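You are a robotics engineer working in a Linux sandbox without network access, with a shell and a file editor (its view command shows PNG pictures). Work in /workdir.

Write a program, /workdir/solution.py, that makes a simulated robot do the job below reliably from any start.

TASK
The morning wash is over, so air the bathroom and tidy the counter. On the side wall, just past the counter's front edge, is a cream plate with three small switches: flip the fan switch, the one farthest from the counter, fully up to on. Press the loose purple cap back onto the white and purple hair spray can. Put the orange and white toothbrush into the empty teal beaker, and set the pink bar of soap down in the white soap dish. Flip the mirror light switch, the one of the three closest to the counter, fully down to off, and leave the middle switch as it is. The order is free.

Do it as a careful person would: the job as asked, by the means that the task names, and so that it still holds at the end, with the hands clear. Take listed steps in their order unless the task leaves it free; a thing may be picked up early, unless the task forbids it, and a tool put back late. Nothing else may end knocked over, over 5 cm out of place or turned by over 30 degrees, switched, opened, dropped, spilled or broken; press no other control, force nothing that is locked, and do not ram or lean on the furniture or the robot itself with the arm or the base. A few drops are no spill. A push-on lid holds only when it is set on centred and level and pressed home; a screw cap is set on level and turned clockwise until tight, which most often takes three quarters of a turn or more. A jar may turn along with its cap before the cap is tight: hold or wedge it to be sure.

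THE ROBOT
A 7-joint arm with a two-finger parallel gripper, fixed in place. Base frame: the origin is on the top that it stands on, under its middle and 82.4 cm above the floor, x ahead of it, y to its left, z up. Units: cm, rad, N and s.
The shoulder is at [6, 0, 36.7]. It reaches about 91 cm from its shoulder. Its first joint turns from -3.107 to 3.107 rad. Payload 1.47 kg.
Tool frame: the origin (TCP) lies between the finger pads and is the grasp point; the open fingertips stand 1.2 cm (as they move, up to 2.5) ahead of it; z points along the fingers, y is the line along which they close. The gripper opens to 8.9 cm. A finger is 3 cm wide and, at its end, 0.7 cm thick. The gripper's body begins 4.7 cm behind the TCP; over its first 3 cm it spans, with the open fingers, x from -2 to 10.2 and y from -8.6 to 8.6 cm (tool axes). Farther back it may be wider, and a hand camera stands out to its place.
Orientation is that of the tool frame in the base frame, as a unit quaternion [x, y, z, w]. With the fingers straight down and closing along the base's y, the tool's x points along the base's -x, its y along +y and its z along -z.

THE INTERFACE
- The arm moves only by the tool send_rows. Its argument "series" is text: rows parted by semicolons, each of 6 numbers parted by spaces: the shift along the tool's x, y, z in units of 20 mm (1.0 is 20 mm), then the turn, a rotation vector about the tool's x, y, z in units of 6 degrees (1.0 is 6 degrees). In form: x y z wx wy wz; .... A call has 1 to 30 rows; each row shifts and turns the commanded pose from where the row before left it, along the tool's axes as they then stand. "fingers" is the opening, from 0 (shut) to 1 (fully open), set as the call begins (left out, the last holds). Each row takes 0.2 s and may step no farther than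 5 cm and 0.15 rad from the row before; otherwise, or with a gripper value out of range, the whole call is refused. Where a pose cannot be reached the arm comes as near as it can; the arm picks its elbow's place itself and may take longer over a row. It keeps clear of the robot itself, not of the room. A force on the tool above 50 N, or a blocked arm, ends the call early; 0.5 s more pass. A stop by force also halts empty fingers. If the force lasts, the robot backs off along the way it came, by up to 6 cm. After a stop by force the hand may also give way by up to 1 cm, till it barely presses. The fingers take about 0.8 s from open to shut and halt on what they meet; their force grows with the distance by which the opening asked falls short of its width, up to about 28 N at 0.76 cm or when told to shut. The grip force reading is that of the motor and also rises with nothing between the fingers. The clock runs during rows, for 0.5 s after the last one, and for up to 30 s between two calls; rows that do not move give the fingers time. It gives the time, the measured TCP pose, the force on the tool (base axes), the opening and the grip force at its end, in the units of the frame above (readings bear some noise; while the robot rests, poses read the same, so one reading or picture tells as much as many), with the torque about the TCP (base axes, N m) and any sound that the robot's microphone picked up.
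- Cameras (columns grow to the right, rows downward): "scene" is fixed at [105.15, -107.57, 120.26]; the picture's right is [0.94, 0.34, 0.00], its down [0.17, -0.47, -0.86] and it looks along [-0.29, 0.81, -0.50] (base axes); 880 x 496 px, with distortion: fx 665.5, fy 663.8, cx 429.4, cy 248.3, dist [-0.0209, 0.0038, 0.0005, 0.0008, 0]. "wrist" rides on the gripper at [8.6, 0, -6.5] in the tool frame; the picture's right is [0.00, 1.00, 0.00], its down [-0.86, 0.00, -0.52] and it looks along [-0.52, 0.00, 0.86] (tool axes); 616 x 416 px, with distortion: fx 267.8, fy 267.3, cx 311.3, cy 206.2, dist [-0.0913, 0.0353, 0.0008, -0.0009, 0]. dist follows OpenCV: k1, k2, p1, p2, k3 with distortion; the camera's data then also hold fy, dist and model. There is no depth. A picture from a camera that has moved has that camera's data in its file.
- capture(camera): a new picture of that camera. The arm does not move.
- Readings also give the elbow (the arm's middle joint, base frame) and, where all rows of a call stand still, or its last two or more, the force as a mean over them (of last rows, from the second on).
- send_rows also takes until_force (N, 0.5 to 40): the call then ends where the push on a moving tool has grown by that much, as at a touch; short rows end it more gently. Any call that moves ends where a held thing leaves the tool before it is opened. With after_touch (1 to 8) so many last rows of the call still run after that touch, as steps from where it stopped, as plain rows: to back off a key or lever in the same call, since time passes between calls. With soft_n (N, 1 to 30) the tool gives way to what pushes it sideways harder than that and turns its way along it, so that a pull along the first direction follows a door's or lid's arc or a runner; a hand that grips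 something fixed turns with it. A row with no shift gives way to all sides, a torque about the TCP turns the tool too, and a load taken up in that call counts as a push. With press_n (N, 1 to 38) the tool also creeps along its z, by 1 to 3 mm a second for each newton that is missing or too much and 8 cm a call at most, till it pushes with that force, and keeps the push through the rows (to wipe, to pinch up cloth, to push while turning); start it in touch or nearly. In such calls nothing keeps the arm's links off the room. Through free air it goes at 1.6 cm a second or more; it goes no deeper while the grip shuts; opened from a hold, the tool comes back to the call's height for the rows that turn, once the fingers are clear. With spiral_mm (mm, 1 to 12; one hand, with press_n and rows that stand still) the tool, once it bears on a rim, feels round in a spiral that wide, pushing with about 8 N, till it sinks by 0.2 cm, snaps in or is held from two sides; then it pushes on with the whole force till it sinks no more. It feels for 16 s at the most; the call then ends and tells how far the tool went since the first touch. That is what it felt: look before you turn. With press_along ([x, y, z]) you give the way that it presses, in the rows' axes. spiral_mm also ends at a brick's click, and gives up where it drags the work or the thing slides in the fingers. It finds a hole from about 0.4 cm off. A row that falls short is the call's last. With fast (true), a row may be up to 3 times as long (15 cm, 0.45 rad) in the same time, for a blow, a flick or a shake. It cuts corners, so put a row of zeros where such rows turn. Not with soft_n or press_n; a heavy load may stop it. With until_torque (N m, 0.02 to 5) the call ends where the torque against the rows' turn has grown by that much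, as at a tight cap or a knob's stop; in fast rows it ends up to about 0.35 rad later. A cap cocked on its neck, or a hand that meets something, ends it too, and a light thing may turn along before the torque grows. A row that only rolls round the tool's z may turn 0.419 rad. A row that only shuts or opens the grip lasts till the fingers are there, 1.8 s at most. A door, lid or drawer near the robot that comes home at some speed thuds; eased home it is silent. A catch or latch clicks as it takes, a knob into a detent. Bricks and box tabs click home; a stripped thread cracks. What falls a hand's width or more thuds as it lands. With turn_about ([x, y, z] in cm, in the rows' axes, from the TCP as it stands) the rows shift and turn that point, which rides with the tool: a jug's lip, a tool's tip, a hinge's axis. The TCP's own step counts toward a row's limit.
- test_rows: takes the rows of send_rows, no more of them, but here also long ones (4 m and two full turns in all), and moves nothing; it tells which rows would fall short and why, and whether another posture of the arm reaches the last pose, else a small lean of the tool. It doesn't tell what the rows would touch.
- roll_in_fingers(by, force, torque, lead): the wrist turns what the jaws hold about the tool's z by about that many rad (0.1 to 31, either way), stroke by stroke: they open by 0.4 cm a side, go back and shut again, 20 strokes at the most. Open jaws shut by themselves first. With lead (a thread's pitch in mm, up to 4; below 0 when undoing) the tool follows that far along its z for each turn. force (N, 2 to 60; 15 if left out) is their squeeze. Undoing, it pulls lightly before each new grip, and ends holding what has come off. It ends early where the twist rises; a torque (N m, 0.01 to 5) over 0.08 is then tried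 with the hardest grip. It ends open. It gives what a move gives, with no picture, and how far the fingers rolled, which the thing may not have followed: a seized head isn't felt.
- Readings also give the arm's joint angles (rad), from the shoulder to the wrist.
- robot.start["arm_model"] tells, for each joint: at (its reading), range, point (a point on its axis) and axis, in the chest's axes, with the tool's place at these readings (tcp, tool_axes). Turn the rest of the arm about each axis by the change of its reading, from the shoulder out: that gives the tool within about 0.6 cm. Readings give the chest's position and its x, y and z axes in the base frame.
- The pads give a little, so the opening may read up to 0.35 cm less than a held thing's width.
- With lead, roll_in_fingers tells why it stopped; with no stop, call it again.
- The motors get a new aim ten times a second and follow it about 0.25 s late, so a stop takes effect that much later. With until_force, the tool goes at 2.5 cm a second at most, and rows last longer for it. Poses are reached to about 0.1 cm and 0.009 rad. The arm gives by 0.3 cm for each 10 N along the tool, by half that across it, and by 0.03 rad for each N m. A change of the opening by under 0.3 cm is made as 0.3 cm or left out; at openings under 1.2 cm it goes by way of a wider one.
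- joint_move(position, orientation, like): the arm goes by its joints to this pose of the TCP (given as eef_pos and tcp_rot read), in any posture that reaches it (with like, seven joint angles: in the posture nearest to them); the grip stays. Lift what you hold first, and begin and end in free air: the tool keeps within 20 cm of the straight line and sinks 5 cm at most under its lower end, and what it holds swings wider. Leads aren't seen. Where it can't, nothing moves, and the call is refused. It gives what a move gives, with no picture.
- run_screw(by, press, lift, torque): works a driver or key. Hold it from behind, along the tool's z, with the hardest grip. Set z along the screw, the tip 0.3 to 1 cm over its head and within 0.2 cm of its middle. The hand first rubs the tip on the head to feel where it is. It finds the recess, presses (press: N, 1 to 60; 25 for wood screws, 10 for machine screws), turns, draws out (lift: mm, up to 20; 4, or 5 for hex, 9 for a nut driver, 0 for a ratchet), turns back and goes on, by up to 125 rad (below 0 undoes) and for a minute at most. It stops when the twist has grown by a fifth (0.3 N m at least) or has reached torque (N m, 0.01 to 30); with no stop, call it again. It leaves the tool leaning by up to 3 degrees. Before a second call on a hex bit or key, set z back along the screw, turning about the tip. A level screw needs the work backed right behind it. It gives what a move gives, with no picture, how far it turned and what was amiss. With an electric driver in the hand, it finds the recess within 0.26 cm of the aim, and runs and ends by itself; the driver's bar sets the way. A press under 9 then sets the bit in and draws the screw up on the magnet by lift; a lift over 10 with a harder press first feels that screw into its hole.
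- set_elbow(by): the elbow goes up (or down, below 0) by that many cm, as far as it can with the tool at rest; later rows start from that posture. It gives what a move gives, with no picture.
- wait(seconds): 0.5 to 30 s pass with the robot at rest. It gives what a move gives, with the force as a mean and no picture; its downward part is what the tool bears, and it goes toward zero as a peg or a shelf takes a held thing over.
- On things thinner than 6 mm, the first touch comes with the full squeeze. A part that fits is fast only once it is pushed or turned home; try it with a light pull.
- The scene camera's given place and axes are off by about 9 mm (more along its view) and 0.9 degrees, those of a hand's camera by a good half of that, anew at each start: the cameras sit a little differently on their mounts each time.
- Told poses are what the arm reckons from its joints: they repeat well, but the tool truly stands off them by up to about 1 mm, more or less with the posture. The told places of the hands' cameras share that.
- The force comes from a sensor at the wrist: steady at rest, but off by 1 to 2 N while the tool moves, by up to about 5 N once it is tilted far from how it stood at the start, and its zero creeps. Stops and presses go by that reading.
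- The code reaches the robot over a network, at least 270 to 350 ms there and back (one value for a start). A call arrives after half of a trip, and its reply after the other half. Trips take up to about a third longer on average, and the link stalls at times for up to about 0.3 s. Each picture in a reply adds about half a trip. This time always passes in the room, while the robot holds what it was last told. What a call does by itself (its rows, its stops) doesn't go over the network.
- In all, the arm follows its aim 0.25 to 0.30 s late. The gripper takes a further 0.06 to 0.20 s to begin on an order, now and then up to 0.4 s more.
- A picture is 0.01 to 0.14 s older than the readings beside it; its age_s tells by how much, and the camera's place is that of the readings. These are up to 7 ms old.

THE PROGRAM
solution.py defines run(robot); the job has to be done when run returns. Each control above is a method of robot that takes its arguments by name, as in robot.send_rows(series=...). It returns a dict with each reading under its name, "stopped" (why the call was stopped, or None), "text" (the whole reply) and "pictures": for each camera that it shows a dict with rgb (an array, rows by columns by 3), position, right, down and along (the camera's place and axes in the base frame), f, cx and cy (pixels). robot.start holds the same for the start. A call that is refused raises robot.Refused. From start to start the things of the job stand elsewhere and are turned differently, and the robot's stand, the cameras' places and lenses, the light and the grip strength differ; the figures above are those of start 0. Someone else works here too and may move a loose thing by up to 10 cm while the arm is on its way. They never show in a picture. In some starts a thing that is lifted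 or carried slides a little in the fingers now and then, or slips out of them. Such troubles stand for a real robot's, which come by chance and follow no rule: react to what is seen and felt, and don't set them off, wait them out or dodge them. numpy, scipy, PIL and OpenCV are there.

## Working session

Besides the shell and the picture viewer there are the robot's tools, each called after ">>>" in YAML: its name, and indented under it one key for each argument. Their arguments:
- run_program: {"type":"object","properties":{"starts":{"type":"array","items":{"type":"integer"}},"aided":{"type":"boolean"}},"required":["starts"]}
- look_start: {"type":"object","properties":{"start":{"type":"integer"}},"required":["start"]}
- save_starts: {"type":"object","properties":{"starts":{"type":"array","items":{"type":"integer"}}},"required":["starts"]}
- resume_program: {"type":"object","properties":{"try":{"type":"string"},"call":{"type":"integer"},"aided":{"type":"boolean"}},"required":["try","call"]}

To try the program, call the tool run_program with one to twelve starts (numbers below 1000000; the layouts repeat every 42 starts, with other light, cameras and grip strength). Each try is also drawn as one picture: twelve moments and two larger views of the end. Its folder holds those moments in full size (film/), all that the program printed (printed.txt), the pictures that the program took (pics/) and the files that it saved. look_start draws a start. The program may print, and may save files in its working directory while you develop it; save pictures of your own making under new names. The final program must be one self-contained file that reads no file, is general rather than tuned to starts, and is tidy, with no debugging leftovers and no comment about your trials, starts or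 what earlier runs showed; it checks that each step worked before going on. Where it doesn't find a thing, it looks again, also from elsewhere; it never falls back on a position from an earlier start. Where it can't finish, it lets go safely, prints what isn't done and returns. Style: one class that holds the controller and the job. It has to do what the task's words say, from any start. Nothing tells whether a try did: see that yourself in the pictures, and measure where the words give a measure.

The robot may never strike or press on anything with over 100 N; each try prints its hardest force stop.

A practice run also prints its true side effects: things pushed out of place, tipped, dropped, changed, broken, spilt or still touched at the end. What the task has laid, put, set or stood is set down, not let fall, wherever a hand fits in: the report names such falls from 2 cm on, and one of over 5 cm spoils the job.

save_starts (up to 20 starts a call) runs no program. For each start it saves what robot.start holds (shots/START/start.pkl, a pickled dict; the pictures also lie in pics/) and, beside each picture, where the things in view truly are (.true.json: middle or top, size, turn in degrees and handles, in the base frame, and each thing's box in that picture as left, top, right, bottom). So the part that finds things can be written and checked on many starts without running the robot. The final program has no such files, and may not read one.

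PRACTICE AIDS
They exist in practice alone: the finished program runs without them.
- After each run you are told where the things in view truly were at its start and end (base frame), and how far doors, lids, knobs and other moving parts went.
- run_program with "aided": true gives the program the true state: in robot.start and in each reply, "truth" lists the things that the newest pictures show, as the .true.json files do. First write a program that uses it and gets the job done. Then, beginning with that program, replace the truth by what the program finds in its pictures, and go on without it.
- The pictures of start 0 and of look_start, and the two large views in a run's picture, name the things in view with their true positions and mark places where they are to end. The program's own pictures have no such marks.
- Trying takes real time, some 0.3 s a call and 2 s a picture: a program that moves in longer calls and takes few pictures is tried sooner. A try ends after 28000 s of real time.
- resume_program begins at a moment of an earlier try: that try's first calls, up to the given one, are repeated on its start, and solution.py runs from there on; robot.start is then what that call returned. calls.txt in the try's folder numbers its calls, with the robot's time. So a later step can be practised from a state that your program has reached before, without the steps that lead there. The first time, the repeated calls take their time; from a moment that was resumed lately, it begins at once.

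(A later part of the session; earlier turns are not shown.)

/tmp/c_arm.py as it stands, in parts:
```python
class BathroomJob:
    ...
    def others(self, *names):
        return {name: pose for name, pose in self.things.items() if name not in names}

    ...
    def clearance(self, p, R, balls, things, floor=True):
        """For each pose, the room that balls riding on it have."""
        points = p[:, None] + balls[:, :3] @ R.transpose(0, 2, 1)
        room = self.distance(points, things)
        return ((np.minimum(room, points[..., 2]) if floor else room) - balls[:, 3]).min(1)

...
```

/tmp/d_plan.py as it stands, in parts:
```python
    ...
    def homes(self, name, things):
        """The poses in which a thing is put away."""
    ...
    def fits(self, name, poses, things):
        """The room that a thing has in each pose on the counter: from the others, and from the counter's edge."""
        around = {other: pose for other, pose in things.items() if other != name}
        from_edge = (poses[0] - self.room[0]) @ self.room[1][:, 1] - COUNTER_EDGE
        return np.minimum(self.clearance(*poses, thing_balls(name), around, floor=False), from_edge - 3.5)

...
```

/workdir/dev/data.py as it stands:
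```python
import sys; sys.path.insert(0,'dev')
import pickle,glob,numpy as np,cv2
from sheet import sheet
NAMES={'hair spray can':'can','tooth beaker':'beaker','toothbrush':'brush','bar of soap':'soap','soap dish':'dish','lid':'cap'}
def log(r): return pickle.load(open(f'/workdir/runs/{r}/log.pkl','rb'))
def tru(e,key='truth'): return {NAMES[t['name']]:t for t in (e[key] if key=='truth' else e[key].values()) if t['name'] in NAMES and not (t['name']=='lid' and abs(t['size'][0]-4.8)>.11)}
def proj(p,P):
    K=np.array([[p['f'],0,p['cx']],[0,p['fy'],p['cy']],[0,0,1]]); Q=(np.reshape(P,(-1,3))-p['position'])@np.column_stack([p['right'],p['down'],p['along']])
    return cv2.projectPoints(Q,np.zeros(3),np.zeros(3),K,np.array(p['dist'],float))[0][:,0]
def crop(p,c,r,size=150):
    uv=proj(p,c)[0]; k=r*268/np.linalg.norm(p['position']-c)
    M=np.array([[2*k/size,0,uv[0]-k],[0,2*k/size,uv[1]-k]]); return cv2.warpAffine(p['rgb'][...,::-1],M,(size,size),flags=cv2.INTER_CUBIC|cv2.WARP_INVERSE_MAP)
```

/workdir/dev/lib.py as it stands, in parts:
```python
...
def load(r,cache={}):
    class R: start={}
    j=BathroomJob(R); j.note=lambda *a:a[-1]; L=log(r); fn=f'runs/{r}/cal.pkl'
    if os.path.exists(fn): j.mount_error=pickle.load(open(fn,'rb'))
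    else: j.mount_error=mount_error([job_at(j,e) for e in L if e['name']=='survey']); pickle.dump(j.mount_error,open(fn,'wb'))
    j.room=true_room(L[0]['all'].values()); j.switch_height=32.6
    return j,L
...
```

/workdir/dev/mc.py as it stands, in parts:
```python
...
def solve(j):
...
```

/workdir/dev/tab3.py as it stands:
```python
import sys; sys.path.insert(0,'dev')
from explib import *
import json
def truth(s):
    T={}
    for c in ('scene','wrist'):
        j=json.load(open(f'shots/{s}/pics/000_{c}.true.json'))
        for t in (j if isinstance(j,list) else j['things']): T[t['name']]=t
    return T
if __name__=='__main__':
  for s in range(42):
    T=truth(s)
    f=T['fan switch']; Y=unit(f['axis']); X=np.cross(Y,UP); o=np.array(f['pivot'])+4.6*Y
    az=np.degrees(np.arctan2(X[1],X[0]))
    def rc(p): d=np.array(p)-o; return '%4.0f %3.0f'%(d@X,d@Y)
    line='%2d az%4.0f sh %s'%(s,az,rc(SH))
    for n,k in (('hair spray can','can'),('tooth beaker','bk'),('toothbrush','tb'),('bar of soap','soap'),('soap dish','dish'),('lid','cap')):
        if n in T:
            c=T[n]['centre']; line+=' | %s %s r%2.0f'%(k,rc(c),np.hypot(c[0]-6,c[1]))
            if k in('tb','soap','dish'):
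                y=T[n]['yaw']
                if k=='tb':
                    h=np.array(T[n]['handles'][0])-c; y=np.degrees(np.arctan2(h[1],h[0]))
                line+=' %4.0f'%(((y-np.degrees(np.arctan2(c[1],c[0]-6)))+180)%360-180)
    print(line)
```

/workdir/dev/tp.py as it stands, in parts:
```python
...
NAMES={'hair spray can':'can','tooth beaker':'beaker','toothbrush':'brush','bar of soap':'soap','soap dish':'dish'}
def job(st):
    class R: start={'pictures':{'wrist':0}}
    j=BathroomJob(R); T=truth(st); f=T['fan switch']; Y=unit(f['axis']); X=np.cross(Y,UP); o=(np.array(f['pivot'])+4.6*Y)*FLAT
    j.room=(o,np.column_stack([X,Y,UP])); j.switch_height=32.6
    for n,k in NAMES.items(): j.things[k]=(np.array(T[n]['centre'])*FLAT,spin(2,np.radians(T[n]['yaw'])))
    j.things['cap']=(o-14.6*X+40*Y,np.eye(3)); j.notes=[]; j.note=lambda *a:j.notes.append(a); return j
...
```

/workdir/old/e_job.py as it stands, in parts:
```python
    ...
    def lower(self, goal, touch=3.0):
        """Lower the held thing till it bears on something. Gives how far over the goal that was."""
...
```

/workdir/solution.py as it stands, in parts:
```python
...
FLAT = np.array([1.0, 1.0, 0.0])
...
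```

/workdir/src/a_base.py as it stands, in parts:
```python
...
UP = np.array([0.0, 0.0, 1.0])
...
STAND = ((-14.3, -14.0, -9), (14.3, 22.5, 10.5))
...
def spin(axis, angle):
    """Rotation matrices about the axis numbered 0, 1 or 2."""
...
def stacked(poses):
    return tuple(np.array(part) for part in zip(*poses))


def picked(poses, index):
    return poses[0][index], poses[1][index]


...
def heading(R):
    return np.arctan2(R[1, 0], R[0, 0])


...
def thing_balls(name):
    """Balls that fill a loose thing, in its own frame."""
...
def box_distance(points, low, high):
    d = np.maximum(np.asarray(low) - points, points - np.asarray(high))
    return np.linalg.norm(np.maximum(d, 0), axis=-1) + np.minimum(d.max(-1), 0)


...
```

```bash
cd /workdir; python3 - <<'E'
import cv2,numpy as np
ims=[cv2.imread(f'runs/059_start135/pics/{n}_wrist.png') for n in ('111','114','126')]
cv2.imwrite('view/a.png',np.hstack(ims))
E
cat dev/tp.py; cat dev/lib.py; cat dev/rec.py dev/watch.py; cat runs/059_start135/pics/126_wrist.json | head -50
```

```text
import sys,time; sys.path.insert(0,'/workdir/dev')
exec(''.join(open(f'/workdir/src/{f}.py').read() for f in ('a_base','c_arm','d_plan','e_job')))
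new_view=white_balance=lambda x:None
from tab3 import truth
np.set_printoptions(precision=2,suppress=True,linewidth=170)
NAMES={'hair spray can':'can','tooth beaker':'beaker','toothbrush':'brush','bar of soap':'soap','soap dish':'dish'}
def job(st):
    class R: start={'pictures':{'wrist':0}}
    j=BathroomJob(R); T=truth(st); f=T['fan switch']; Y=unit(f['axis']); X=np.cross(Y,UP); o=(np.array(f['pivot'])+4.6*Y)*FLAT
    j.room=(o,np.column_stack([X,Y,UP])); j.switch_height=32.6
    for n,k in NAMES.items(): j.things[k]=(np.array(T[n]['centre'])*FLAT,spin(2,np.radians(T[n]['yaw'])))
    j.things['cap']=(o-14.6*X+40*Y,np.eye(3)); j.notes=[]; j.note=lambda *a:j.notes.append(a); return j
def sim(j):
    line=''
    for n in ('soap','cap','brush'):
        line+=' | '+n; t=time.time()
        for _ in range(4):
            try: do,m,s,h,g=(*j.plan(n),None)[:5]
            except Setback: line+=' NONE'; break
            line+=' %s%.1f'%('' if g is None else do.__name__+':'+m+':',j.notes[-1][-1])
            if g is None:
                j.things[n]=picked(j.homes(n,j.things),0); break
            if do.__name__=='push': line+=str(np.round((g[0]-s[0])@j.room[1][:,:2]))
            j.origins.setdefault(m,j.things[m][0]); j.things[m]=g
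        if time.time()-t>4: line+=' (%.0fs)'%(time.time()-t)
    return line
if __name__=='__main__':
  for st in map(int,sys.argv[1:]) if sys.argv[1:] else range(42): print('%2d'%st+sim(job(st)),flush=True)
import sys,time,pickle,glob; sys.path.insert(0,'dev')
import os
for _f in ('a_base','b_see'): exec(open(f'/workdir/src/{_f}.py').read())
if os.path.exists('/workdir/src/c2_look.py'): exec(''.join(open(f'/workdir/src/{f}.py').read() for f in ('c_arm','c2_look','d_plan','e_job')))
_init=BathroomJob.__init__; _S0=pickle.load(open('/workdir/shots/0/start.pkl','rb'))
def _new(s,robot):
    if 'pictures' in robot.start: return _init(s,robot)
    st=robot.start; robot.start={**st,'pictures':_S0['pictures']}; _init(s,robot); robot.start=st; s.reading=st; s.gains=np.ones(3)
BathroomJob.__init__=_new
from sheet import sheet
from data import log,tru,NAMES
np.set_printoptions(precision=2,suppress=True,linewidth=170)
def true_room(T):
    f=[t for t in T if t['name']=='fan switch'][0]; Y=unit(f['axis']); X=np.cross(Y,UP); return (np.array(f['pivot'])+4.6*Y)*FLAT,np.column_stack([X,Y,UP])
RUNS=[f'023_start{s}' for s in (0,)]+[f'024_start{s}' for s in (10,11,14,17,22,32,40,36,6,21,12)]
def job_at(j,e):
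    j.reading={'eef_pos':e['tool'][0],'tcp_rot':Rotation.from_matrix(e['tool'][1]).as_quat(),'opening':e['gap'],'joint angles':e['q'],'clock':e['t']}; j.held=e['held']; j.grip=e['grip']
    return j.view_of(e['pic'])
def tpose(k,t):
    return np.array(t['centre'])*FLAT+t['foot_top_z'][0]*UP*(t['foot_top_z'][0]>.5),spin(2,0 if k in ROUND else np.radians(t['yaw']))
def load(r,cache={}):
    class R: start={}
    j=BathroomJob(R); j.note=lambda *a:a[-1]; L=log(r); fn=f'runs/{r}/cal.pkl'
    if os.path.exists(fn): j.mount_error=pickle.load(open(fn,'rb'))
    else: j.mount_error=mount_error([job_at(j,e) for e in L if e['name']=='survey']); pickle.dump(j.mount_error,open(fn,'wb'))
    j.room=true_room(L[0]['all'].values()); j.switch_height=32.6
    return j,L
def err(k,p,t):
    q=BathroomJob.nearest_alike(k,p,t[1]); return np.r_[(q[0]-t[0])[:2],np.degrees(wrap(heading(q[1])-heading(t[1])))]
def overlay(j,v,k,pose,size=300,things=None,r=None,edges=False):
    c=pose[0]+pose[1][:,2]*(SIZE[k][2]/2 if k in SIZE else 0); uv,d=project(v,c); h=(r or max(SIZE.get(k,(9,))[0]*1.3,SIZE.get(k,(0,0,0))[2]*.7))*268/max(d,5); z=size/2/h
    rgb=v.rgb[...,::-1].copy(); rgb[v.clear==0]//=2
    if edges: rgb[np.linalg.norm(edge_field(v,None,0),axis=-1)>.3]=(255,128,0)
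    im=cv2.warpAffine(rgb,np.array([[z,0,size/2-z*uv[0]],[0,z,size/2-z*uv[1]]]),(size,size),flags=cv2.INTER_CUBIC)
    for P,n,col in j.marks(k,pose,v,things):
        for p in (project(v,pose[0]+P@pose[1].T)[0]-uv)*z+size/2: cv2.circle(im,np.int32(p*16).tolist(),16,(0,255,0) if col else (0,0,255),-1,cv2.LINE_AA,4)
    return im

class Recorder:
    def __init__(s,robot): s.r=robot; s.start=robot.start; s.Refused=robot.Refused; s.f=open('trace.txt','w'); s.n=0; s.t=0
    def __getattr__(s,name):
        def call(**k):
            import sys
            who='<'.join(f.f_code.co_name for f in [sys._getframe(i) for i in (1,2,3)])
            o={a:b for a,b in k.items() if a in('fingers','until_force','press_n','soft_n')}
            if 'like' in k: o=np.array(k['like'])
            try: r=getattr(s.r,name)(**k)
            except s.Refused as e: s.f.write('- %.0f REFUSED %s %s %s %s\n'%(s.t,name,o,np.array(k.get('position',0)),e)); s.f.flush(); raise
            s.n+=1; s.t=r.get('clock',s.t)
            if 'eef_pos' in r: s.f.write('%d %.0f %s %s %s p%s q%s F%s g%.2f %s\n'%(s.n,r['clock'],who,name[:4],o if len(o) else '',np.array(r['eef_pos']),np.array(r['joint angles']),np.array(r['ft_force']),r['opening'],(r['stopped'] or '')[:70]+str(r.get('sound') or '')))
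            else: s.f.write('%d %s %s %s\n'%(s.n,who,name,r['text'][:200].replace('\n',' ') if name=='test_rows' else ''))
            s.f.flush(); return r
        return call

import pickle
np.set_printoptions(precision=2,suppress=True,linewidth=170)
NAMES={'hair spray can':'can','tooth beaker':'beaker','toothbrush':'brush','bar of soap':'soap','soap dish':'dish','lid':'cap'}
class Dev(BathroomJob):
    log=[]; said=[]; T={}; f=open('notes.txt','w')
    def note(s,*a):
        t=' '.join(['%.0f'%s.reading['clock']]+[str(np.round(v,2)) if not isinstance(v,str) else v for v in a])
        s.f.write(t+'\n'); s.f.flush()
        if a[0] in('SETBACK','again') and len(s.said)<3: s.said.append(t); print(t)
        return a[-1]
    def take_truth(s,tr):
        for t in tr:
            k=NAMES.get(t['name'])
            if k=='cap' and abs(t['size'][0]-4.8)>.11: continue
            old=s.T.get(t['name']); s.T[t['name']]=t
            if k and k==s.held:
                e=compose(s.tool,s.grip); c=e[0]+e[1][:,2]*SIZE[k][2]/2; d=s.tool[1].T@(np.array(t['centre'])-c); dt=t['tilt']-np.degrees(np.arccos(np.clip(e[1][2,2],-1,1)))
                s.note('T held',k,d,dt)
            elif k and old and np.linalg.norm(np.subtract(t['centre'],old['centre']))>.6: s.note('T MOVED',k,np.subtract(t['centre'],old['centre']),'tilt',t['tilt'],'tcp',s.tool[0]-old['centre'])
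    def errors(s):
        e={k:np.linalg.norm((s.things[k][0]-s.T[n]['centre'])[:2]) for n,k in NAMES.items() if k in s.things and n in s.T}
        s.note('T err',' '.join('%s %.2f'%i for i in e.items()))
    def capture(s,with_load=False):
        import sys
        r=s.robot.capture(camera='wrist'); s.take_truth(r.get('truth',()))
        who={'survey':'start','check_beaker':'check_beaker','views_from':'lever' if sys._getframe(2).f_code.co_name=='lever_state' else 'survey'}.get(sys._getframe(1).f_code.co_name,sys._getframe(3).f_code.co_name)
        s.log.append(dict(name=who,pic=r['pictures']['wrist'],tool=s.tool,gap=s.gap,held=s.held,grip=s.grip,truth=r.get('truth',()),q=s.reading['joint angles'],t=s.reading['clock'],all=dict(s.T),things=dict(s.things),room=s.room,mount=s.mount_error))
        s.note('pic',len(s.log)-1,who)
        return s.view_of(r['pictures']['wrist'],with_load)
    def survey(s):
        s.take_truth(s.robot.start.get('truth',())); BathroomJob.survey(s); s.errors(); s.room_error()
    def room_error(s):
        f=s.T.get('fan switch')
        if f: Y=unit(f['axis']); o=(np.array(f['pivot'])+4.6*Y)*FLAT; s.note('T room',(s.room[0]-o)@s.room[1]+(s.switch_height-32.6)*UP,np.degrees(s.room[1][:,0]@Y))
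    def lever_state(s,l): r=BathroomJob.lever_state(s,l); s.room_error(); return r
    def look(s): v=BathroomJob.look(s); s.errors(); return v
def run(robot):
    j=Dev(Recorder(robot))
    try: j.run()
    finally: pickle.dump(j.log,open('log.pkl','wb'))
{"position": [23.9, 8.53, 33.04], "right": [-1.0, -0.0006, 0.001], "down": [-0.0006, 1.0, 0.0055], "along": [-0.001, 0.0055, -1.0], "f": 267.8, "cx": 311.3, "cy": 206.2, "fy": 267.3, "dist": [-0.0913, 0.0353, 0.0008, -0.0009, 0], "model": "radial", "age_s": 0.024}
```

View /workdir/view/a.png

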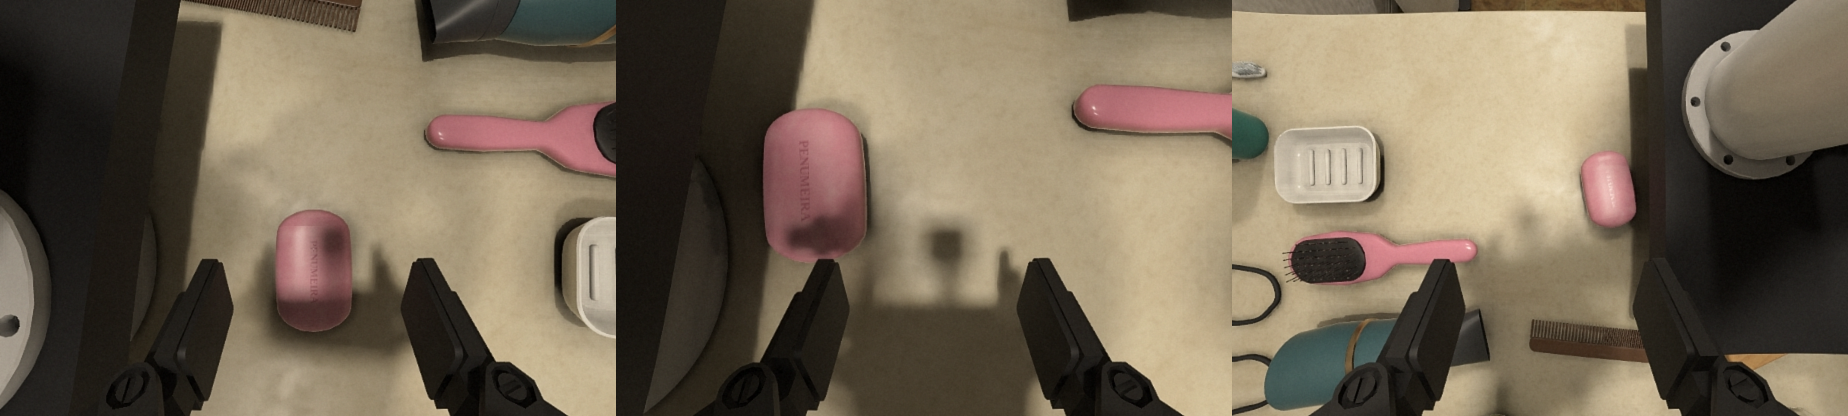

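```bash
cd /workdir; grep -h "T MOVED" runs/0[3-5]*/notes.txt | grep -v "tilt [1-9][0-9]" | awk '{print}' | python3 -c "
import sys,re,numpy as np
for l in sys.stdin:
    m=re.findall(r'\[([^\]]*)\]',l); d=np.array(m[0].split(),float); t=np.array(m[1].split(),float)
    if 3.5<np.linalg.norm(d[:2])<11 and abs(d[2])<.1: print(l.split()[3],np.round(np.linalg.norm(d[:2]),1),d[:2],t)
" | sort | uniq | head -70
python3 - <<'E'
import sys; sys.path.insert(0,'dev')
from tp import *
out=[]
for st in range(42):
    j=job(st); p,R=j.things['soap']
    out.append((round(float(box_distance(p+UP,*STAND)),1),st,p[:2].round(1).tolist(),round(np.degrees(heading(R))),round(np.degrees(heading(j.room[1])))))
for o in sorted(out)[:22]: print(o)
E
```

```text
beaker 3.6 [-1.5 -3.3] [-4.31 -8.51 18.94]
beaker 5.4 [-3.2 -4.4] [-6.42  4.99  8.04]
beaker 6.8 [ 6.2 -2.7] [2.2  9.71 7.94]
beaker 8.7 [-8.7  0. ] [-0.14  0.    8.23]
brush 5.6 [-4.5  3.3] [-4.02  0.7   5.67]
brush 6.5 [-0.4  6.5] [4.13 0.42 5.68]
brush 6.5 [4.7 4.5] [-1.22  0.15 23.18]
brush 6.6 [-6.2  2.3] [4.39 2.54 5.79]
brush 7.5 [-1.2  7.4] [-3.91 -2.81  6.1 ]
cap 7.9 [-4.9 -6.2] [-5.980e+00 -2.000e-02  2.185e+01]
dish 4.4 [4.4 0.2] [-0.6   8.78 22.81]
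soap 10.0 [ 3.  -9.5] [ 7.6  -5.85 22.46]
soap 10.5 [ 4.6 -9.4] [ 7.56 -5.83 22.46]
soap 10.8 [ 9.4 -5.3] [ 7.96  0.39 22.46]
soap 10.8 [ 9.4 -5.4] [ 8.18  0.45 22.47]
soap 3.6 [ 1.4 -3.3] [ 1.87  1.21 22.51]
soap 4.0 [-4.  -0.4] [-1.96 -6.06 22.51]
soap 4.1 [ 0.9 -4. ] [ 0.95  1.03 22.46]
soap 4.3 [ 0.7 -4.2] [ 0.86  0.9  22.49]
soap 4.7 [-3.8  2.8] [-7.49  3.99 23.83]
soap 4.9 [-4.4  2.2] [-4.27  8.69 25.48]
soap 4.9 [-4.6 -1.6] [-12.44  -5.94  22.46]
soap 5.2 [ 1.9 -4.8] [-0.3  -0.22  5.44]
soap 5.4 [-4.7 -2.7] [-0.09  0.01  5.48]
soap 5.4 [0.5 5.4] [ 0.08 -0.02  5.52]
soap 5.4 [4.3 3.2] [-4.99  4.27  5.74]
soap 5.5 [-4.1  3.6] [-4.92  4.13  5.82]
soap 5.8 [-5.1 -2.8] [ 0.1  -0.04  5.49]
soap 6.5 [1.4 6.3] [-6.83 -5.1   5.76]
soap 6.5 [6.  2.5] [0.17 0.02 5.49]
soap 6.7 [-0.7  6.7] [-5.23 10.94 22.53]
soap 7.0 [5.3 4.6] [7.96 2.79 5.69]
soap 7.1 [1.5 6.9] [-0.25  0.09  5.47]
soap 7.4 [-4.1  6.2] [-4.84  4.49  5.8 ]
soap 7.6 [0.4 7.6] [-5.08 10.86 22.48]
soap 7.7 [-7.6  1.5] [-0.08 -0.17  5.57]
soap 7.7 [7.3 2.4] [-0.01  0.09  5.49]
soap 7.8 [0.4 7.8] [-5.12 10.84 22.49]
soap 7.9 [0.4 7.9] [-5.05 10.83 22.47]
soap 8.1 [ 4.5 -6.7] [0.05 0.01 5.51]
soap 8.1 [7. 4.] [ 1.53  1.61 22.48]
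soap 8.2 [ 2.2 -7.9] [0.03 0.1  5.52]
soap 8.6 [-8.3 -2.4] [-0.27 -0.24  5.45]
soap 8.7 [7.  5.2] [-0.22 -0.09  5.31]
soap 9.0 [ 7.3 -5.2] [-0.21 -0.27  5.38]
soap 9.4 [4.3 8.4] [ 9.53  8.15 22.48]
soap 9.4 [6.2 7.1] [-0.01 -0.26  5.4 ]
soap 9.6 [-8.2  5. ] [-0.19 -0.16  5.42]
(0.5, 14, [14.1, 23.0], 24, 45)
(1.7, 40, [13.9, 24.2], -5, 45)
(1.8, 11, [16.1, 19.4], -37, 45)
(2.6, 26, [16.9, -12.0], 113, 45)
(3.8, 20, [18.1, 19.7], 164, 45)
(4.0, 39, [9.5, -18.0], -103, -45)
(5.3, 3, [19.6, 21.0], -55, 45)
(5.4, 10, [19.7, -2.9], 104, 45)
(5.9, 29, [1.8, -19.9], 112, 0)
(6.0, 0, [20.3, 23.1], 139, 45)
(6.1, 8, [20.4, 5.7], 13, 0)
(6.1, 32, [20.4, 7.1], 120, 45)
(6.1, 41, [20.4, 17.3], 75, 45)
(7.4, 15, [8.4, -21.4], -63, -45)
(7.4, 31, [21.7, -10.7], -38, 0)
(8.3, 35, [22.6, -0.2], -52, 45)
(8.4, 4, [22.7, 7.4], 86, 0)
(8.6, 17, [22.9, -8.6], -95, 0)
(8.9, 34, [23.2, 17.2], -104, 45)
(9.4, 9, [23.7, 2.1], -84, 0)
(10.0, 5, [24.3, 4.1], -39, 45)
(10.0, 13, [24.3, 18.6], -165, 45)
```

```bash
cd /workdir; python3 - <<'E'
import json,cv2,numpy as np
def ray(n,u,v):
    c=json.load(open(f'runs/059_start135/pics/{n}_wrist.json'))
    K=np.array([[c['f'],0,c['cx']],[0,c['fy'],c['cy']],[0,0,1]])
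    x,y=cv2.undistortPoints(np.array([[[u,v]]],float),K,np.array(c['dist']))[0,0]
    return np.array(c['position']),x*np.array(c['right'])+y*np.array(c['down'])+np.array(c['along'])
for n,pts in (('114',[(724-616,260),(700-616,170),(690-616,340),(640-616,395)]),('111',[(157,260),(150,218),(140,320)])):
    for u,v in pts:
        p,d=ray(n,u,v)
        print(n,p,[ (np.round((p+d*(z-p[2])/d[2])[:2],1).tolist()) for z in (0,1,2)])
im=cv2.imread('runs/059_start135/pics/114_wrist.png'); im2=cv2.imread('runs/059_start135/pics/111_wrist.png')
g=lambda a:np.uint8(255*(a/255.)**.5)
cv2.imwrite('view/a.png',np.hstack([cv2.resize(g(im)[:,:300],None,fx=1.6,fy=1.6),cv2.resize(g(im2)[:,:300],None,fx=1.6,fy=1.6)]))
E
```

```text
114 [23.5   4.78 17.35] [[10.4, 1.1], [11.1, 1.4], [11.9, 1.6]]
114 [23.5   4.78 17.35] [[7.6, 7.0], [8.5, 6.8], [9.4, 6.7]]
114 [23.5   4.78 17.35] [[9.0, -4.3], [9.8, -3.8], [10.6, -3.2]]
114 [23.5   4.78 17.35] [[6.6, -7.9], [7.6, -7.1], [8.5, -6.4]]
111 [23.63  4.99 22.26] [[10.9, 0.9], [11.4, 1.1], [12.0, 1.2]]
111 [23.63  4.99 22.26] [[9.7, 4.3], [10.4, 4.4], [11.0, 4.4]]
111 [23.63  4.99 22.26] [[10.0, -4.3], [10.6, -3.9], [11.2, -3.5]]
```

View /workdir/view/a.png

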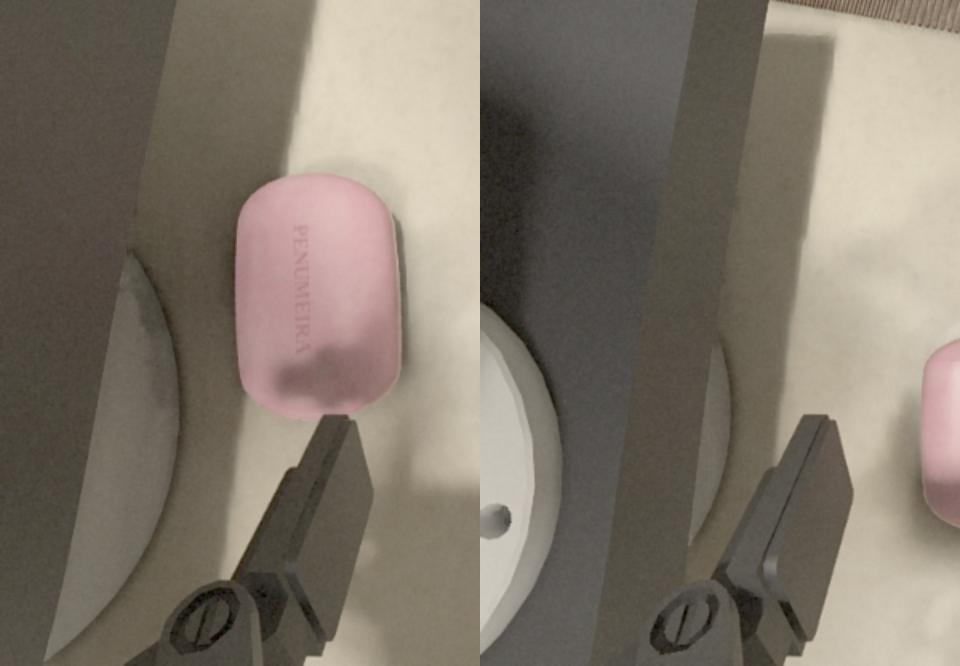

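```bash
cd /workdir; cat > dev/mc2.py <<'E'
# mover may put the soap under the platform's overhang; is there a plan?  usage: mc2.py name n seed
from mc import *
def case2(st,rng):
    j=job(st)
    for d in {'soap':[], 'cap':['soap'], 'brush':['soap','cap']}[name]: j.things[d]=picked(j.homes(d,j.things),0)
    p,R=j.things[name]; g=globals(); import tp
    while True:
        P=(p+rng.uniform(5,10)*spin(2,rng.uniform(0,6.283))[:,0],spin(2,rng.normal(0,.1))@R)
        pts=P[0]+thing_balls(name)[:,:3]@P[1].T
        keep=tp.STAND; tp.STAND=((0,0,0),(.1,.1,.1))
        ok=j.fits(name,stacked([P]),j.things)[0]>-2.5 and j.clearance(*stacked([P]),thing_balls(name),j.others(name),floor=False)[0]>.5
        tp.STAND=keep
        if ok and np.hypot(*pts[:,:2].T).min()>12: break
    j.things[name]=P; return j
if __name__=='__main__':
    bad=[]; ok=0; t=time.time(); moves={}
    for i in range(n):
        st=i%42; j=case2(st,rng); T=dict(j.things); good,line=solve(j); ok+=good
        key=' '.join(w.rsplit(':',1)[0] for w in line.split() if ':' in w); moves[key]=moves.get(key,0)+1
        if not good:
            bad.append((st,T,j.room)); p,R=T[name]
            print(st,p[:2].round(1),round(np.degrees(heading(R))),'stand %.1f'%box_distance(p+7*UP,(-14.3,-14,0),(14.3,22.5,10)),line,flush=True)
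    print(name,'ok',ok,'of',n,'%.0fs'%(time.time()-t),moves); pickle.dump(bad,open('/tmp/bad2_%s_%d.pkl'%(name,seed),'wb'))
E
cd dev; (python3 mc2.py soap 252 100 > /tmp/m1.txt &  python3 mc2.py soap 252 101 > /tmp/m2.txt; wait); cat /tmp/m1.txt /tmp/m2.txt
```

```text
Traceback (most recent call last):
  File "/workdir/dev/mc2.py", line 18, in <module>
    st=i%42; j=case2(st,rng); T=dict(j.things); good,line=solve(j); ok+=good
               ~~~~~^^^^^^^^
  File "/workdir/dev/mc2.py", line 4, in case2
    j=job(st)
  File "/workdir/dev/tp.py", line 9, in job
    j=BathroomJob(R); T=truth(st); f=T['fan switch']; Y=unit(f['axis']); X=np.cross(Y,UP); o=(np.array(f['pivot'])+4.6*Y)*FLAT
                        ~~~~~^^^^
  File "/workdir/dev/tab3.py", line 7, in truth
    j=json.load(open(f'shots/{s}/pics/000_{c}.true.json'))
                ~~~~^^^^^^^^^^^^^^^^^^^^^^^^^^^^^^^^^^^^^
FileNotFoundError: [Errno 2] No such file or directory: 'shots/0/pics/000_scene.true.json'
Traceback (most recent call last):
  File "/workdir/dev/mc2.py", line 18, in <module>
    st=i%42; j=case2(st,rng); T=dict(j.things); good,line=solve(j); ok+=good
               ~~~~~^^^^^^^^
  File "/workdir/dev/mc2.py", line 4, in case2
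    j=job(st)
  File "/workdir/dev/tp.py", line 9, in job
    j=BathroomJob(R); T=truth(st); f=T['fan switch']; Y=unit(f['axis']); X=np.cross(Y,UP); o=(np.array(f['pivot'])+4.6*Y)*FLAT
                        ~~~~~^^^^
  File "/workdir/dev/tab3.py", line 7, in truth
    j=json.load(open(f'shots/{s}/pics/000_{c}.true.json'))
                ~~~~^^^^^^^^^^^^^^^^^^^^^^^^^^^^^^^^^^^^^
FileNotFoundError: [Errno 2] No such file or directory: 'shots/0/pics/000_scene.true.json'
```

```bash
cd /workdir; (python3 dev/mc2.py soap 252 100 > /tmp/m1.txt &  python3 dev/mc2.py soap 252 101 > /tmp/m2.txt; wait); cat /tmp/m1.txt /tmp/m2.txt
```

```text
3 [12.5 17. ] -63 stand -1.8  NONE
4 [14.9 13.5] 82 stand 0.6  NONE
9 [18.7  4. ] -77 stand 4.4  NONE
11 [11.2 11.3] -43 stand -3.0  NONE
16 [16.4 12.9] 4 stand 2.1  NONE
40 [12.7 14.9] -11 stand -1.6  NONE
3 [11.1 17.6] -49 stand -3.0  NONE
8 [12.5 10.4] 12 stand -1.8  NONE
10 [16.   4.4] 105 stand 1.7  NONE
11 [16.4 12.2] -27 stand 2.1  NONE
20 [10.2 18.5] 162 stand -3.0  NONE
26 [18.  -4.2] 119 stand 3.7  NONE
40 [ 7.4 20. ] -3 stand -2.5  NONE
4 [17.3 14.9] 81 stand 3.0  NONE
5 [15.8  5.7] -42 stand 1.5  NONE
11 [10.8 17. ] -29 stand -3.0  NONE
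32 [15.2 14.5] 114 stand 0.9  NONE
37 [15.4 12.4] 74 stand 1.1  NONE
40 [ 8.1 24.2] 0 stand 1.7  NONE
9 [18.  0.] -82 stand 3.7  NONE
14 [ 5.7 18.7] 19 stand -3.0  NONE
17 [18.2 -5.8] -96 stand 3.9  NONE
20 [13.6 15.2] 158 stand -0.7  NONE
29 [  5.  -15.9] 115 stand 1.9  NONE
8 [16.3 11.4] 19 stand 2.0  NONE
11 [15.3 11.3] -29 stand 1.0  NONE
37 [15.5 11.1] 68 stand 1.2  NONE
40 [ 4.4 22.3] 5 stand -0.2  NONE
20 [11.2 19.5] 167 stand -3.0  NONE
soap ok 223 of 252 248s {'push:soap': 49, '': 193, 'push:dish': 9, 'lay_down:soap': 1}
4 [16.6 12.4] 95 stand 2.3  NONE
9 [16.9  3.8] -70 stand 2.6  NONE
26 [19.2 -6.7] 119 stand 4.9  NONE
29 [ -4.  -15.9] 109 stand 1.9  NONE
32 [13.4 14. ] 123 stand -0.9  NONE
37 [16.6 10.1] 66 stand 2.3  NONE
32 [13.5  9. ] 126 stand -0.8  NONE
3 [16.6 12.9] -50 stand 2.3  NONE
4 [13.9 11.3] 88 stand -0.4  NONE
11 [ 7.9 16.1] -44 stand -3.0  NONE
3 [10.7 16.5] -52 stand -3.0  NONE
9 [18.   9.7] -89 stand 3.7  NONE
14 [ 8.9 15.1] 22 stand -3.0  NONE
20 [15.  14.5] 164 stand 0.7  NONE
29 [ -2. -16.] 116 stand 2.0  NONE
11 [11.5 16.1] -43 stand -2.8  NONE
26 [17.5 -4.6] 100 stand 3.2  NONE
22 [40.6 41.4] -57 stand 32.4  NONE
32 [13.3 14.1] 116 stand -1.0  NONE
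soap ok 233 of 252 239s {'push:soap': 54, '': 189, 'push:dish': 5, 'lay_down:soap': 1, 'push:soap lay_down:soap': 3}
```

```bash
cd /workdir; cat > /tmp/mv.py <<'E'
import sys,glob,pickle,os; sys.path.insert(0,'dev')
from tp import *
seen=set()
for r in sorted(glob.glob('runs/0[2-5]*')):
    if not os.path.exists(r+'/notes.txt') or not os.path.exists(r+'/log.pkl'): continue
    src=open(r+'/solution.py').read()
    if 'class Inj' in src or 'inject' in src.lower(): continue
    N=open(r+'/notes.txt').read()
    if 'MOVED' not in N: continue
    st=int(r.split('start')[1].split('_')[0]) 
    try: L=pickle.load(open(r+'/log.pkl','rb'))
    except Exception: continue
    last={}
    for e in L:
        if e.get('held'): last.pop({v:k for k,v in NAMES.items()}.get(e['held']),None)
        for t in e['truth']:
            if t['name'] not in NAMES or NAMES[t['name']]==e.get('held'): continue
            c=np.array(t['centre']); o=last.get(t['name'])
            if o is not None and 4.5<np.linalg.norm(c-o[0])<11 and abs(c[2]-o[0][2])<.1 and e['gap']>2 and o[2]>2:
                key=(st,t['name'],tuple(c.round()))
                if key not in seen:
                    seen.add(key); sd=lambda p:box_distance(p*FLAT+7*UP,(-14.3,-14,0),(14.3,22.5,10))
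                    print(r[5:],st%42,NAMES[t['name']],o[0][:2],'->',c[:2],'d %.1f dyaw %.0f stand %.1f -> %.1f  r %.1f'%(np.linalg.norm(c-o[0]),t['yaw']-o[1],sd(o[0]),sd(c),np.hypot(*c[:2])))
            last[t['name']]=(c,t['yaw'],e['gap'])
E
head -30 dev/inject.py; python3 /tmp/mv.py
```

```text
# practice only: injected troubles
CHOICE={'soap':['drop','slide','home','home'],'cap':['drop','slide','home','none'],'brush':['drop','slide','home','home']}
class Inj(Dev):
    def flip(s,*a): pass
    def take(s,name,start,hold):
        Dev.take(s,name,start,hold); kind=s.todo.get(name); rng=s.rng
        if kind=='drop':
            del s.todo[name]; s.glide(raised(s.tool,3),pace=.5); s.glide(raised(s.tool,rng.uniform(3,15)))
            p,R=s.tool
            if name=='cap':
                s.rise(); p,R=s.tool; s.glide((p,R@spin(1,rng.choice([-1,1])*rng.uniform(.4,.7))))
            s.note('INJ drop',name,s.tool[0][2]); s.robot.send_rows(series='0 0 0 0 0 0; 0 0 0 0 0 0',fingers=min(1,(s.gap+1.5)/8.9)); s.robot.wait(seconds=.5); s.set_gap(0)
    def bring_home(s,name):
        kind=s.todo.get(name); rng=s.rng
        if kind=='slide':
            del s.todo[name]; d=rng.uniform(.8,1.5); s.note('INJ slide',name,d)
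            s.grip=(s.grip[0]+d*(s.grip[1][:,0]*1.5 if name=='brush' else s.tool[1][2]),s.grip[1])
        if kind=='home':
            del s.todo[name]; h=HOME[name]; p,R=s.things[h]
            for _ in range(200):
                P=(p+rng.uniform(3,9)*spin(2,rng.uniform(0,6.28))[:,0],R)
                if s.fits(h,stacked([P]),s.things)[0]>1: s.things[h]=P; s.note('INJ home',h,P[0]-p); break
        return Dev.bring_home(s,name)
def run(robot):
    j=Inj(Recorder(robot)); j.said=[0]*3
    j.rng=np.random.default_rng(int(abs(np.sum(robot.start['joint angles']))*1e4)+SEED); j.todo={k:j.rng.choice(v) for k,v in CHOICE.items()}; print(*j.todo.values())
    try: j.run()
    finally: pickle.dump(j.log,open('log.pkl','wb'))
SEED=1
024_start22 22 brush [52.  33.3] -> [51.1 41.1] d 7.9 dyaw -16 stand 39.2 -> 41.2  r 65.6
029_start17 17 soap [54.8 -2. ] -> [59.4  5.5] d 8.8 dyaw 17 stand 40.5 -> 45.1  r 59.7
029_start4 4 soap [22.7  7.4] -> [21.3 -1.5] d 9.0 dyaw -4 stand 8.4 -> 7.0  r 21.4
033_start1 1 brush [64.5 -4.3] -> [59.5 -5.2] d 5.1 dyaw 8 stand 50.2 -> 45.2  r 59.7
033_start19 19 soap [30.1  7.7] -> [32.   2.9] d 5.2 dyaw 0 stand 15.8 -> 17.7  r 32.1
034_start25 25 brush [ 54.  -10.6] -> [53.6 -4.1] d 6.5 dyaw 3 stand 39.7 -> 39.3  r 53.8
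034_start27 27 soap [25.4 -5.4] -> [26.9  1.5] d 7.1 dyaw -3 stand 11.1 -> 12.6  r 26.9
034_start30 30 soap [31.7 -7.7] -> [23.5 -2.7] d 9.6 dyaw -1 stand 17.4 -> 9.2  r 23.7
040_start1014 6 soap [45.5 26.3] -> [37.2 23.9] d 8.6 dyaw -3 stand 31.4 -> 22.9  r 44.2
040_start28 28 soap [28.9 10.2] -> [35.9 15.4] d 8.7 dyaw -7 stand 14.6 -> 21.6  r 39.1
040_start36 36 soap [25.2 -4.2] -> [31.2 -1.7] d 6.5 dyaw -5 stand 10.9 -> 16.9  r 31.2
050_start2038 22 brush [52.  33.3] -> [45.8 35.6] d 6.6 dyaw 3 stand 39.2 -> 34.1  r 58.0
051_start3030 6 soap [45.5 26.3] -> [40.4 23.5] d 5.8 dyaw -4 stand 31.4 -> 26.1  r 46.7
051_start3039 15 soap [  8.3 -21.4] -> [ 12.8 -28.1] d 8.1 dyaw 3 stand 7.4 -> 14.1  r 30.9
051_start3045 21 soap [30.4  0.4] -> [37.7 -4.8] d 9.0 dyaw -4 stand 16.1 -> 23.4  r 38.0
051_start3050 26 brush [45.5 17.2] -> [41.  20.5] d 5.6 dyaw -1 stand 31.2 -> 26.7  r 45.8
052_start3067 1 soap [45.7 -1.9] -> [47.9 -9.8] d 8.2 dyaw -3 stand 31.4 -> 33.6  r 48.9
052_start3082 16 soap [25.7 13.1] -> [18.1 14.6] d 7.7 dyaw -2 stand 11.4 -> 3.8  r 23.3
052_start3089 23 soap [33.1 17.5] -> [39.3 24.6] d 9.4 dyaw -3 stand 18.8 -> 25.1  r 46.4
053_start3137 29 soap [  1.8 -19.9] -> [  9.1 -17.5] d 7.7 dyaw 9 stand 5.9 -> 3.5  r 19.7
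053_start3140 32 brush [50.  33.9] -> [48.8 41.3] d 7.5 dyaw 13 stand 37.5 -> 39.3  r 63.9
053_start57 15 beaker [ 61.7 -48.8] -> [ 58.5 -53.2] d 5.4 dyaw 1 stand 58.8 -> 59.1  r 79.1
057_start132 6 soap [45.5 26.3] -> [46.  31.7] d 5.4 dyaw -1 stand 31.4 -> 33.0  r 55.9
```

```bash
cd /workdir; cat dev/ed.py; cat dev/strip.py; grep -n "def shifting" -A 14 src/d_plan.py; grep -n "def plan" -A 48 src/d_plan.py | grep -n note; grep -n "def push" -A 26 src/e_job.py
```

```text
def sub(p,a,b):
    p='/workdir/'+p; s=open(p).read(); assert s.count(a)==1,(p,a,s.count(a)); open(p,'w').write(s.replace(a,b))
def between(p,a,b,new):
    p='/workdir/'+p; s=open(p).read(); i=s.index(a); k=s.index(b,i); open(p,'w').write(s[:i]+new+s[k:])
# builds the final file: src without the note() calls
import ast,sys
S=''.join(open(f'/workdir/src/{f}.py').read() for f in ('a_base','b_see','c_arm','c2_look','d_plan','e_job'))
def isnote(n): return isinstance(n,ast.Call) and isinstance(n.func,ast.Attribute) and n.func.attr=='note'
while True:
    T=ast.parse(S); L=S.split('\n'); off=lambda l,c:sum(len(x)+1 for x in L[:l-1])+c
    st=[n for n in ast.walk(T) if isinstance(n,ast.Expr) and isnote(n.value)]
    if st: n=st[0]; S='\n'.join(L[:n.lineno-1]+L[n.end_lineno:]); continue
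    c=[n for n in ast.walk(T) if isnote(n)]
    if not c: break
    n=c[0]; a=n.args[-1]
    S=S[:off(n.lineno,n.col_offset)]+S[off(a.lineno,a.col_offset):off(a.end_lineno,a.end_col_offset)]+S[off(n.end_lineno,n.end_col_offset):]
T=ast.parse(S); L=S.split('\n')
for h in ast.walk(T):
    if isinstance(h,ast.ExceptHandler) and h.name and not any(isinstance(n,ast.Name) and n.id==h.name for n in ast.walk(h)):
        L[h.lineno-1]=L[h.lineno-1].replace(' as '+h.name,'')
S='\n'.join(L); open(sys.argv[1],'w').write(S)
names=[n.id for n in ast.walk(T) if isinstance(n,ast.Name) and isinstance(n.ctx,ast.Load)]+[n.attr for n in ast.walk(T) if isinstance(n,ast.Attribute) and isinstance(n.ctx,ast.Load)]
for n in ast.walk(T):
    if isinstance(n,ast.FunctionDef):
        if n.name not in names and n.name!='__init__': print('unused def',n.name)
        loads={m.id for m in ast.walk(n) if isinstance(m,ast.Name) and isinstance(m.ctx,ast.Load)}
        for m in ast.walk(n):
            if isinstance(m,ast.Name) and isinstance(m.ctx,ast.Store) and m.id not in loads and m.id!='_': print('unused var',n.name,m.id)
            if isinstance(m,ast.arg) and m.arg not in loads and m.arg!='self': print('unused arg',n.name,m.arg)
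for n in T.body:
    if isinstance(n,ast.Assign):
        for m in ast.walk(n.targets[0]):
            if isinstance(m,ast.Name) and m.id not in names: print('unused const',m.id)
print(len(L),'lines; long:',[(i+1,len(l)) for i,l in enumerate(L) if len(l)>120])
188:    def shifting(self, name, goal):
189-        """How hard it is to shift a thing along the counter to the goal, and the move that does it."""
190-        if name not in ROUND:
191-            cost, hold = self.pushing(name, goal)
192-            return cost, (self.push, name, self.things[name], hold, goal)
193-        holds, avoid = self.holds(name)
194-        starts, goals = self.alike(name, self.things[name]), self.alike(name, goal)
195-        cost = avoid[:, None] + sum(self.handling(name, self.things, poses, holds) for poses in (starts, goals))
196-        h, i = np.unravel_index(cost.argmin(), cost.shape)
197-        return cost.min() / 2, (self.slide, name, picked(starts, i), picked(holds, h), picked(goals, i))
34:183-        self.note("plan", name, best[0].__name__, best[1], cost)
114:    def push(self, name, start, hold, goal):
115-        self.set_gap(0)
116-        pose, shift = compose(self.come_down(name, start, hold), hold), goal[0] - start[0]
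117-        if name == "dish":
118-            self.touch_down(pose)
119-            self.origins.setdefault(name, start[0])
120-            # The fingers may slide over its floor, as far as its wall, before the dish comes along.
121-            for _ in range(3):
122-                self.bear_down((self.tool[0] + shift, self.tool[1]))
123-                likely = goal[0] - shift / 3, goal[1]
124-                seen, quality, share = self.fit(name, likely, [self.capture()], self.others(name))
125-                shift = goal[0] - seen[0]
126-                self.note("dragged", quality, share, shift)
127-                if quality < SEEN or share < 0.3 or np.linalg.norm(shift) < 0.5:
128-                    break
129-        else:
130-            self.move(pose)
131-            p, R = self.tool
132-            slack = self.clearance(*stacked([self.tool]), finger_balls(0), {name: self.things[name]}, floor=False)[0]
133-            self.glide((p + shift + slack * unit(shift), R), pace=0.4, touch=6)
134-            self.glide((self.tool[0] - unit(shift), R), pace=0.4, touch=6)
135-        self.things[name] = goal
136-        self.rise()
137-
138-    def put_home(self, name, start, hold):
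139-        self.take(name, start, hold)
140-        for tries_left in (2, 1, 0):
--
233:    def push_lever(self, pose, way):
234-        back = -unit(pose[1][:, 2] * FLAT)
235-        p, R = raised(pose, -1.9 * way)
236-        self.set_gap(0)
237-        self.travel((p + 8 * back, R))
238-        self.move((p + 2.5 * back, R))
239-        self.glide((p, R), pace=0.3, touch=8)
240-        self.glide(raised(pose, 0.3 * way), pace=0.12, touch=8)
241-        p = self.tool[0] - 0.3 * way * UP
242-        self.glide((p + 4 * back, R), pace=0.6)
243-        self.glide((p + 14 * back, R))
244-
245-    def graze_lever(self, lever, way, aside):
246-        """Flip a lever that only the outer corner of a fingertip reaches, with the arm at full stretch."""
247-        origin, axes = self.room
248-        self.set_gap(5.2)
249-        corner = np.array([-1.5, self.gap / 2 + 0.6, fingertip(self.gap)])
250-        off_axis = corner * FLAT
251-        line = unit((HAND[2] + corner[2]) * UP + unit(off_axis) * (np.linalg.norm(off_axis) - HAND[0]))
252-        toward = unit((origin + axes @ [-2.05, SWITCH_PITCH * lever + aside, 0] - SHOULDER) * FLAT)
253-
254-        def stretched(height, distance):
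255-            rise = self.switch_height + way * height - SHOULDER[2]
256-            ray = toward * np.sqrt(distance ** 2 - rise ** 2) + rise * UP
257-            R = frame(ray, UP - axes[:, 1]) @ frame(line, np.array([1.0, 0, 0])).T
258-            return SHOULDER + ray - R @ corner, R
259-
```

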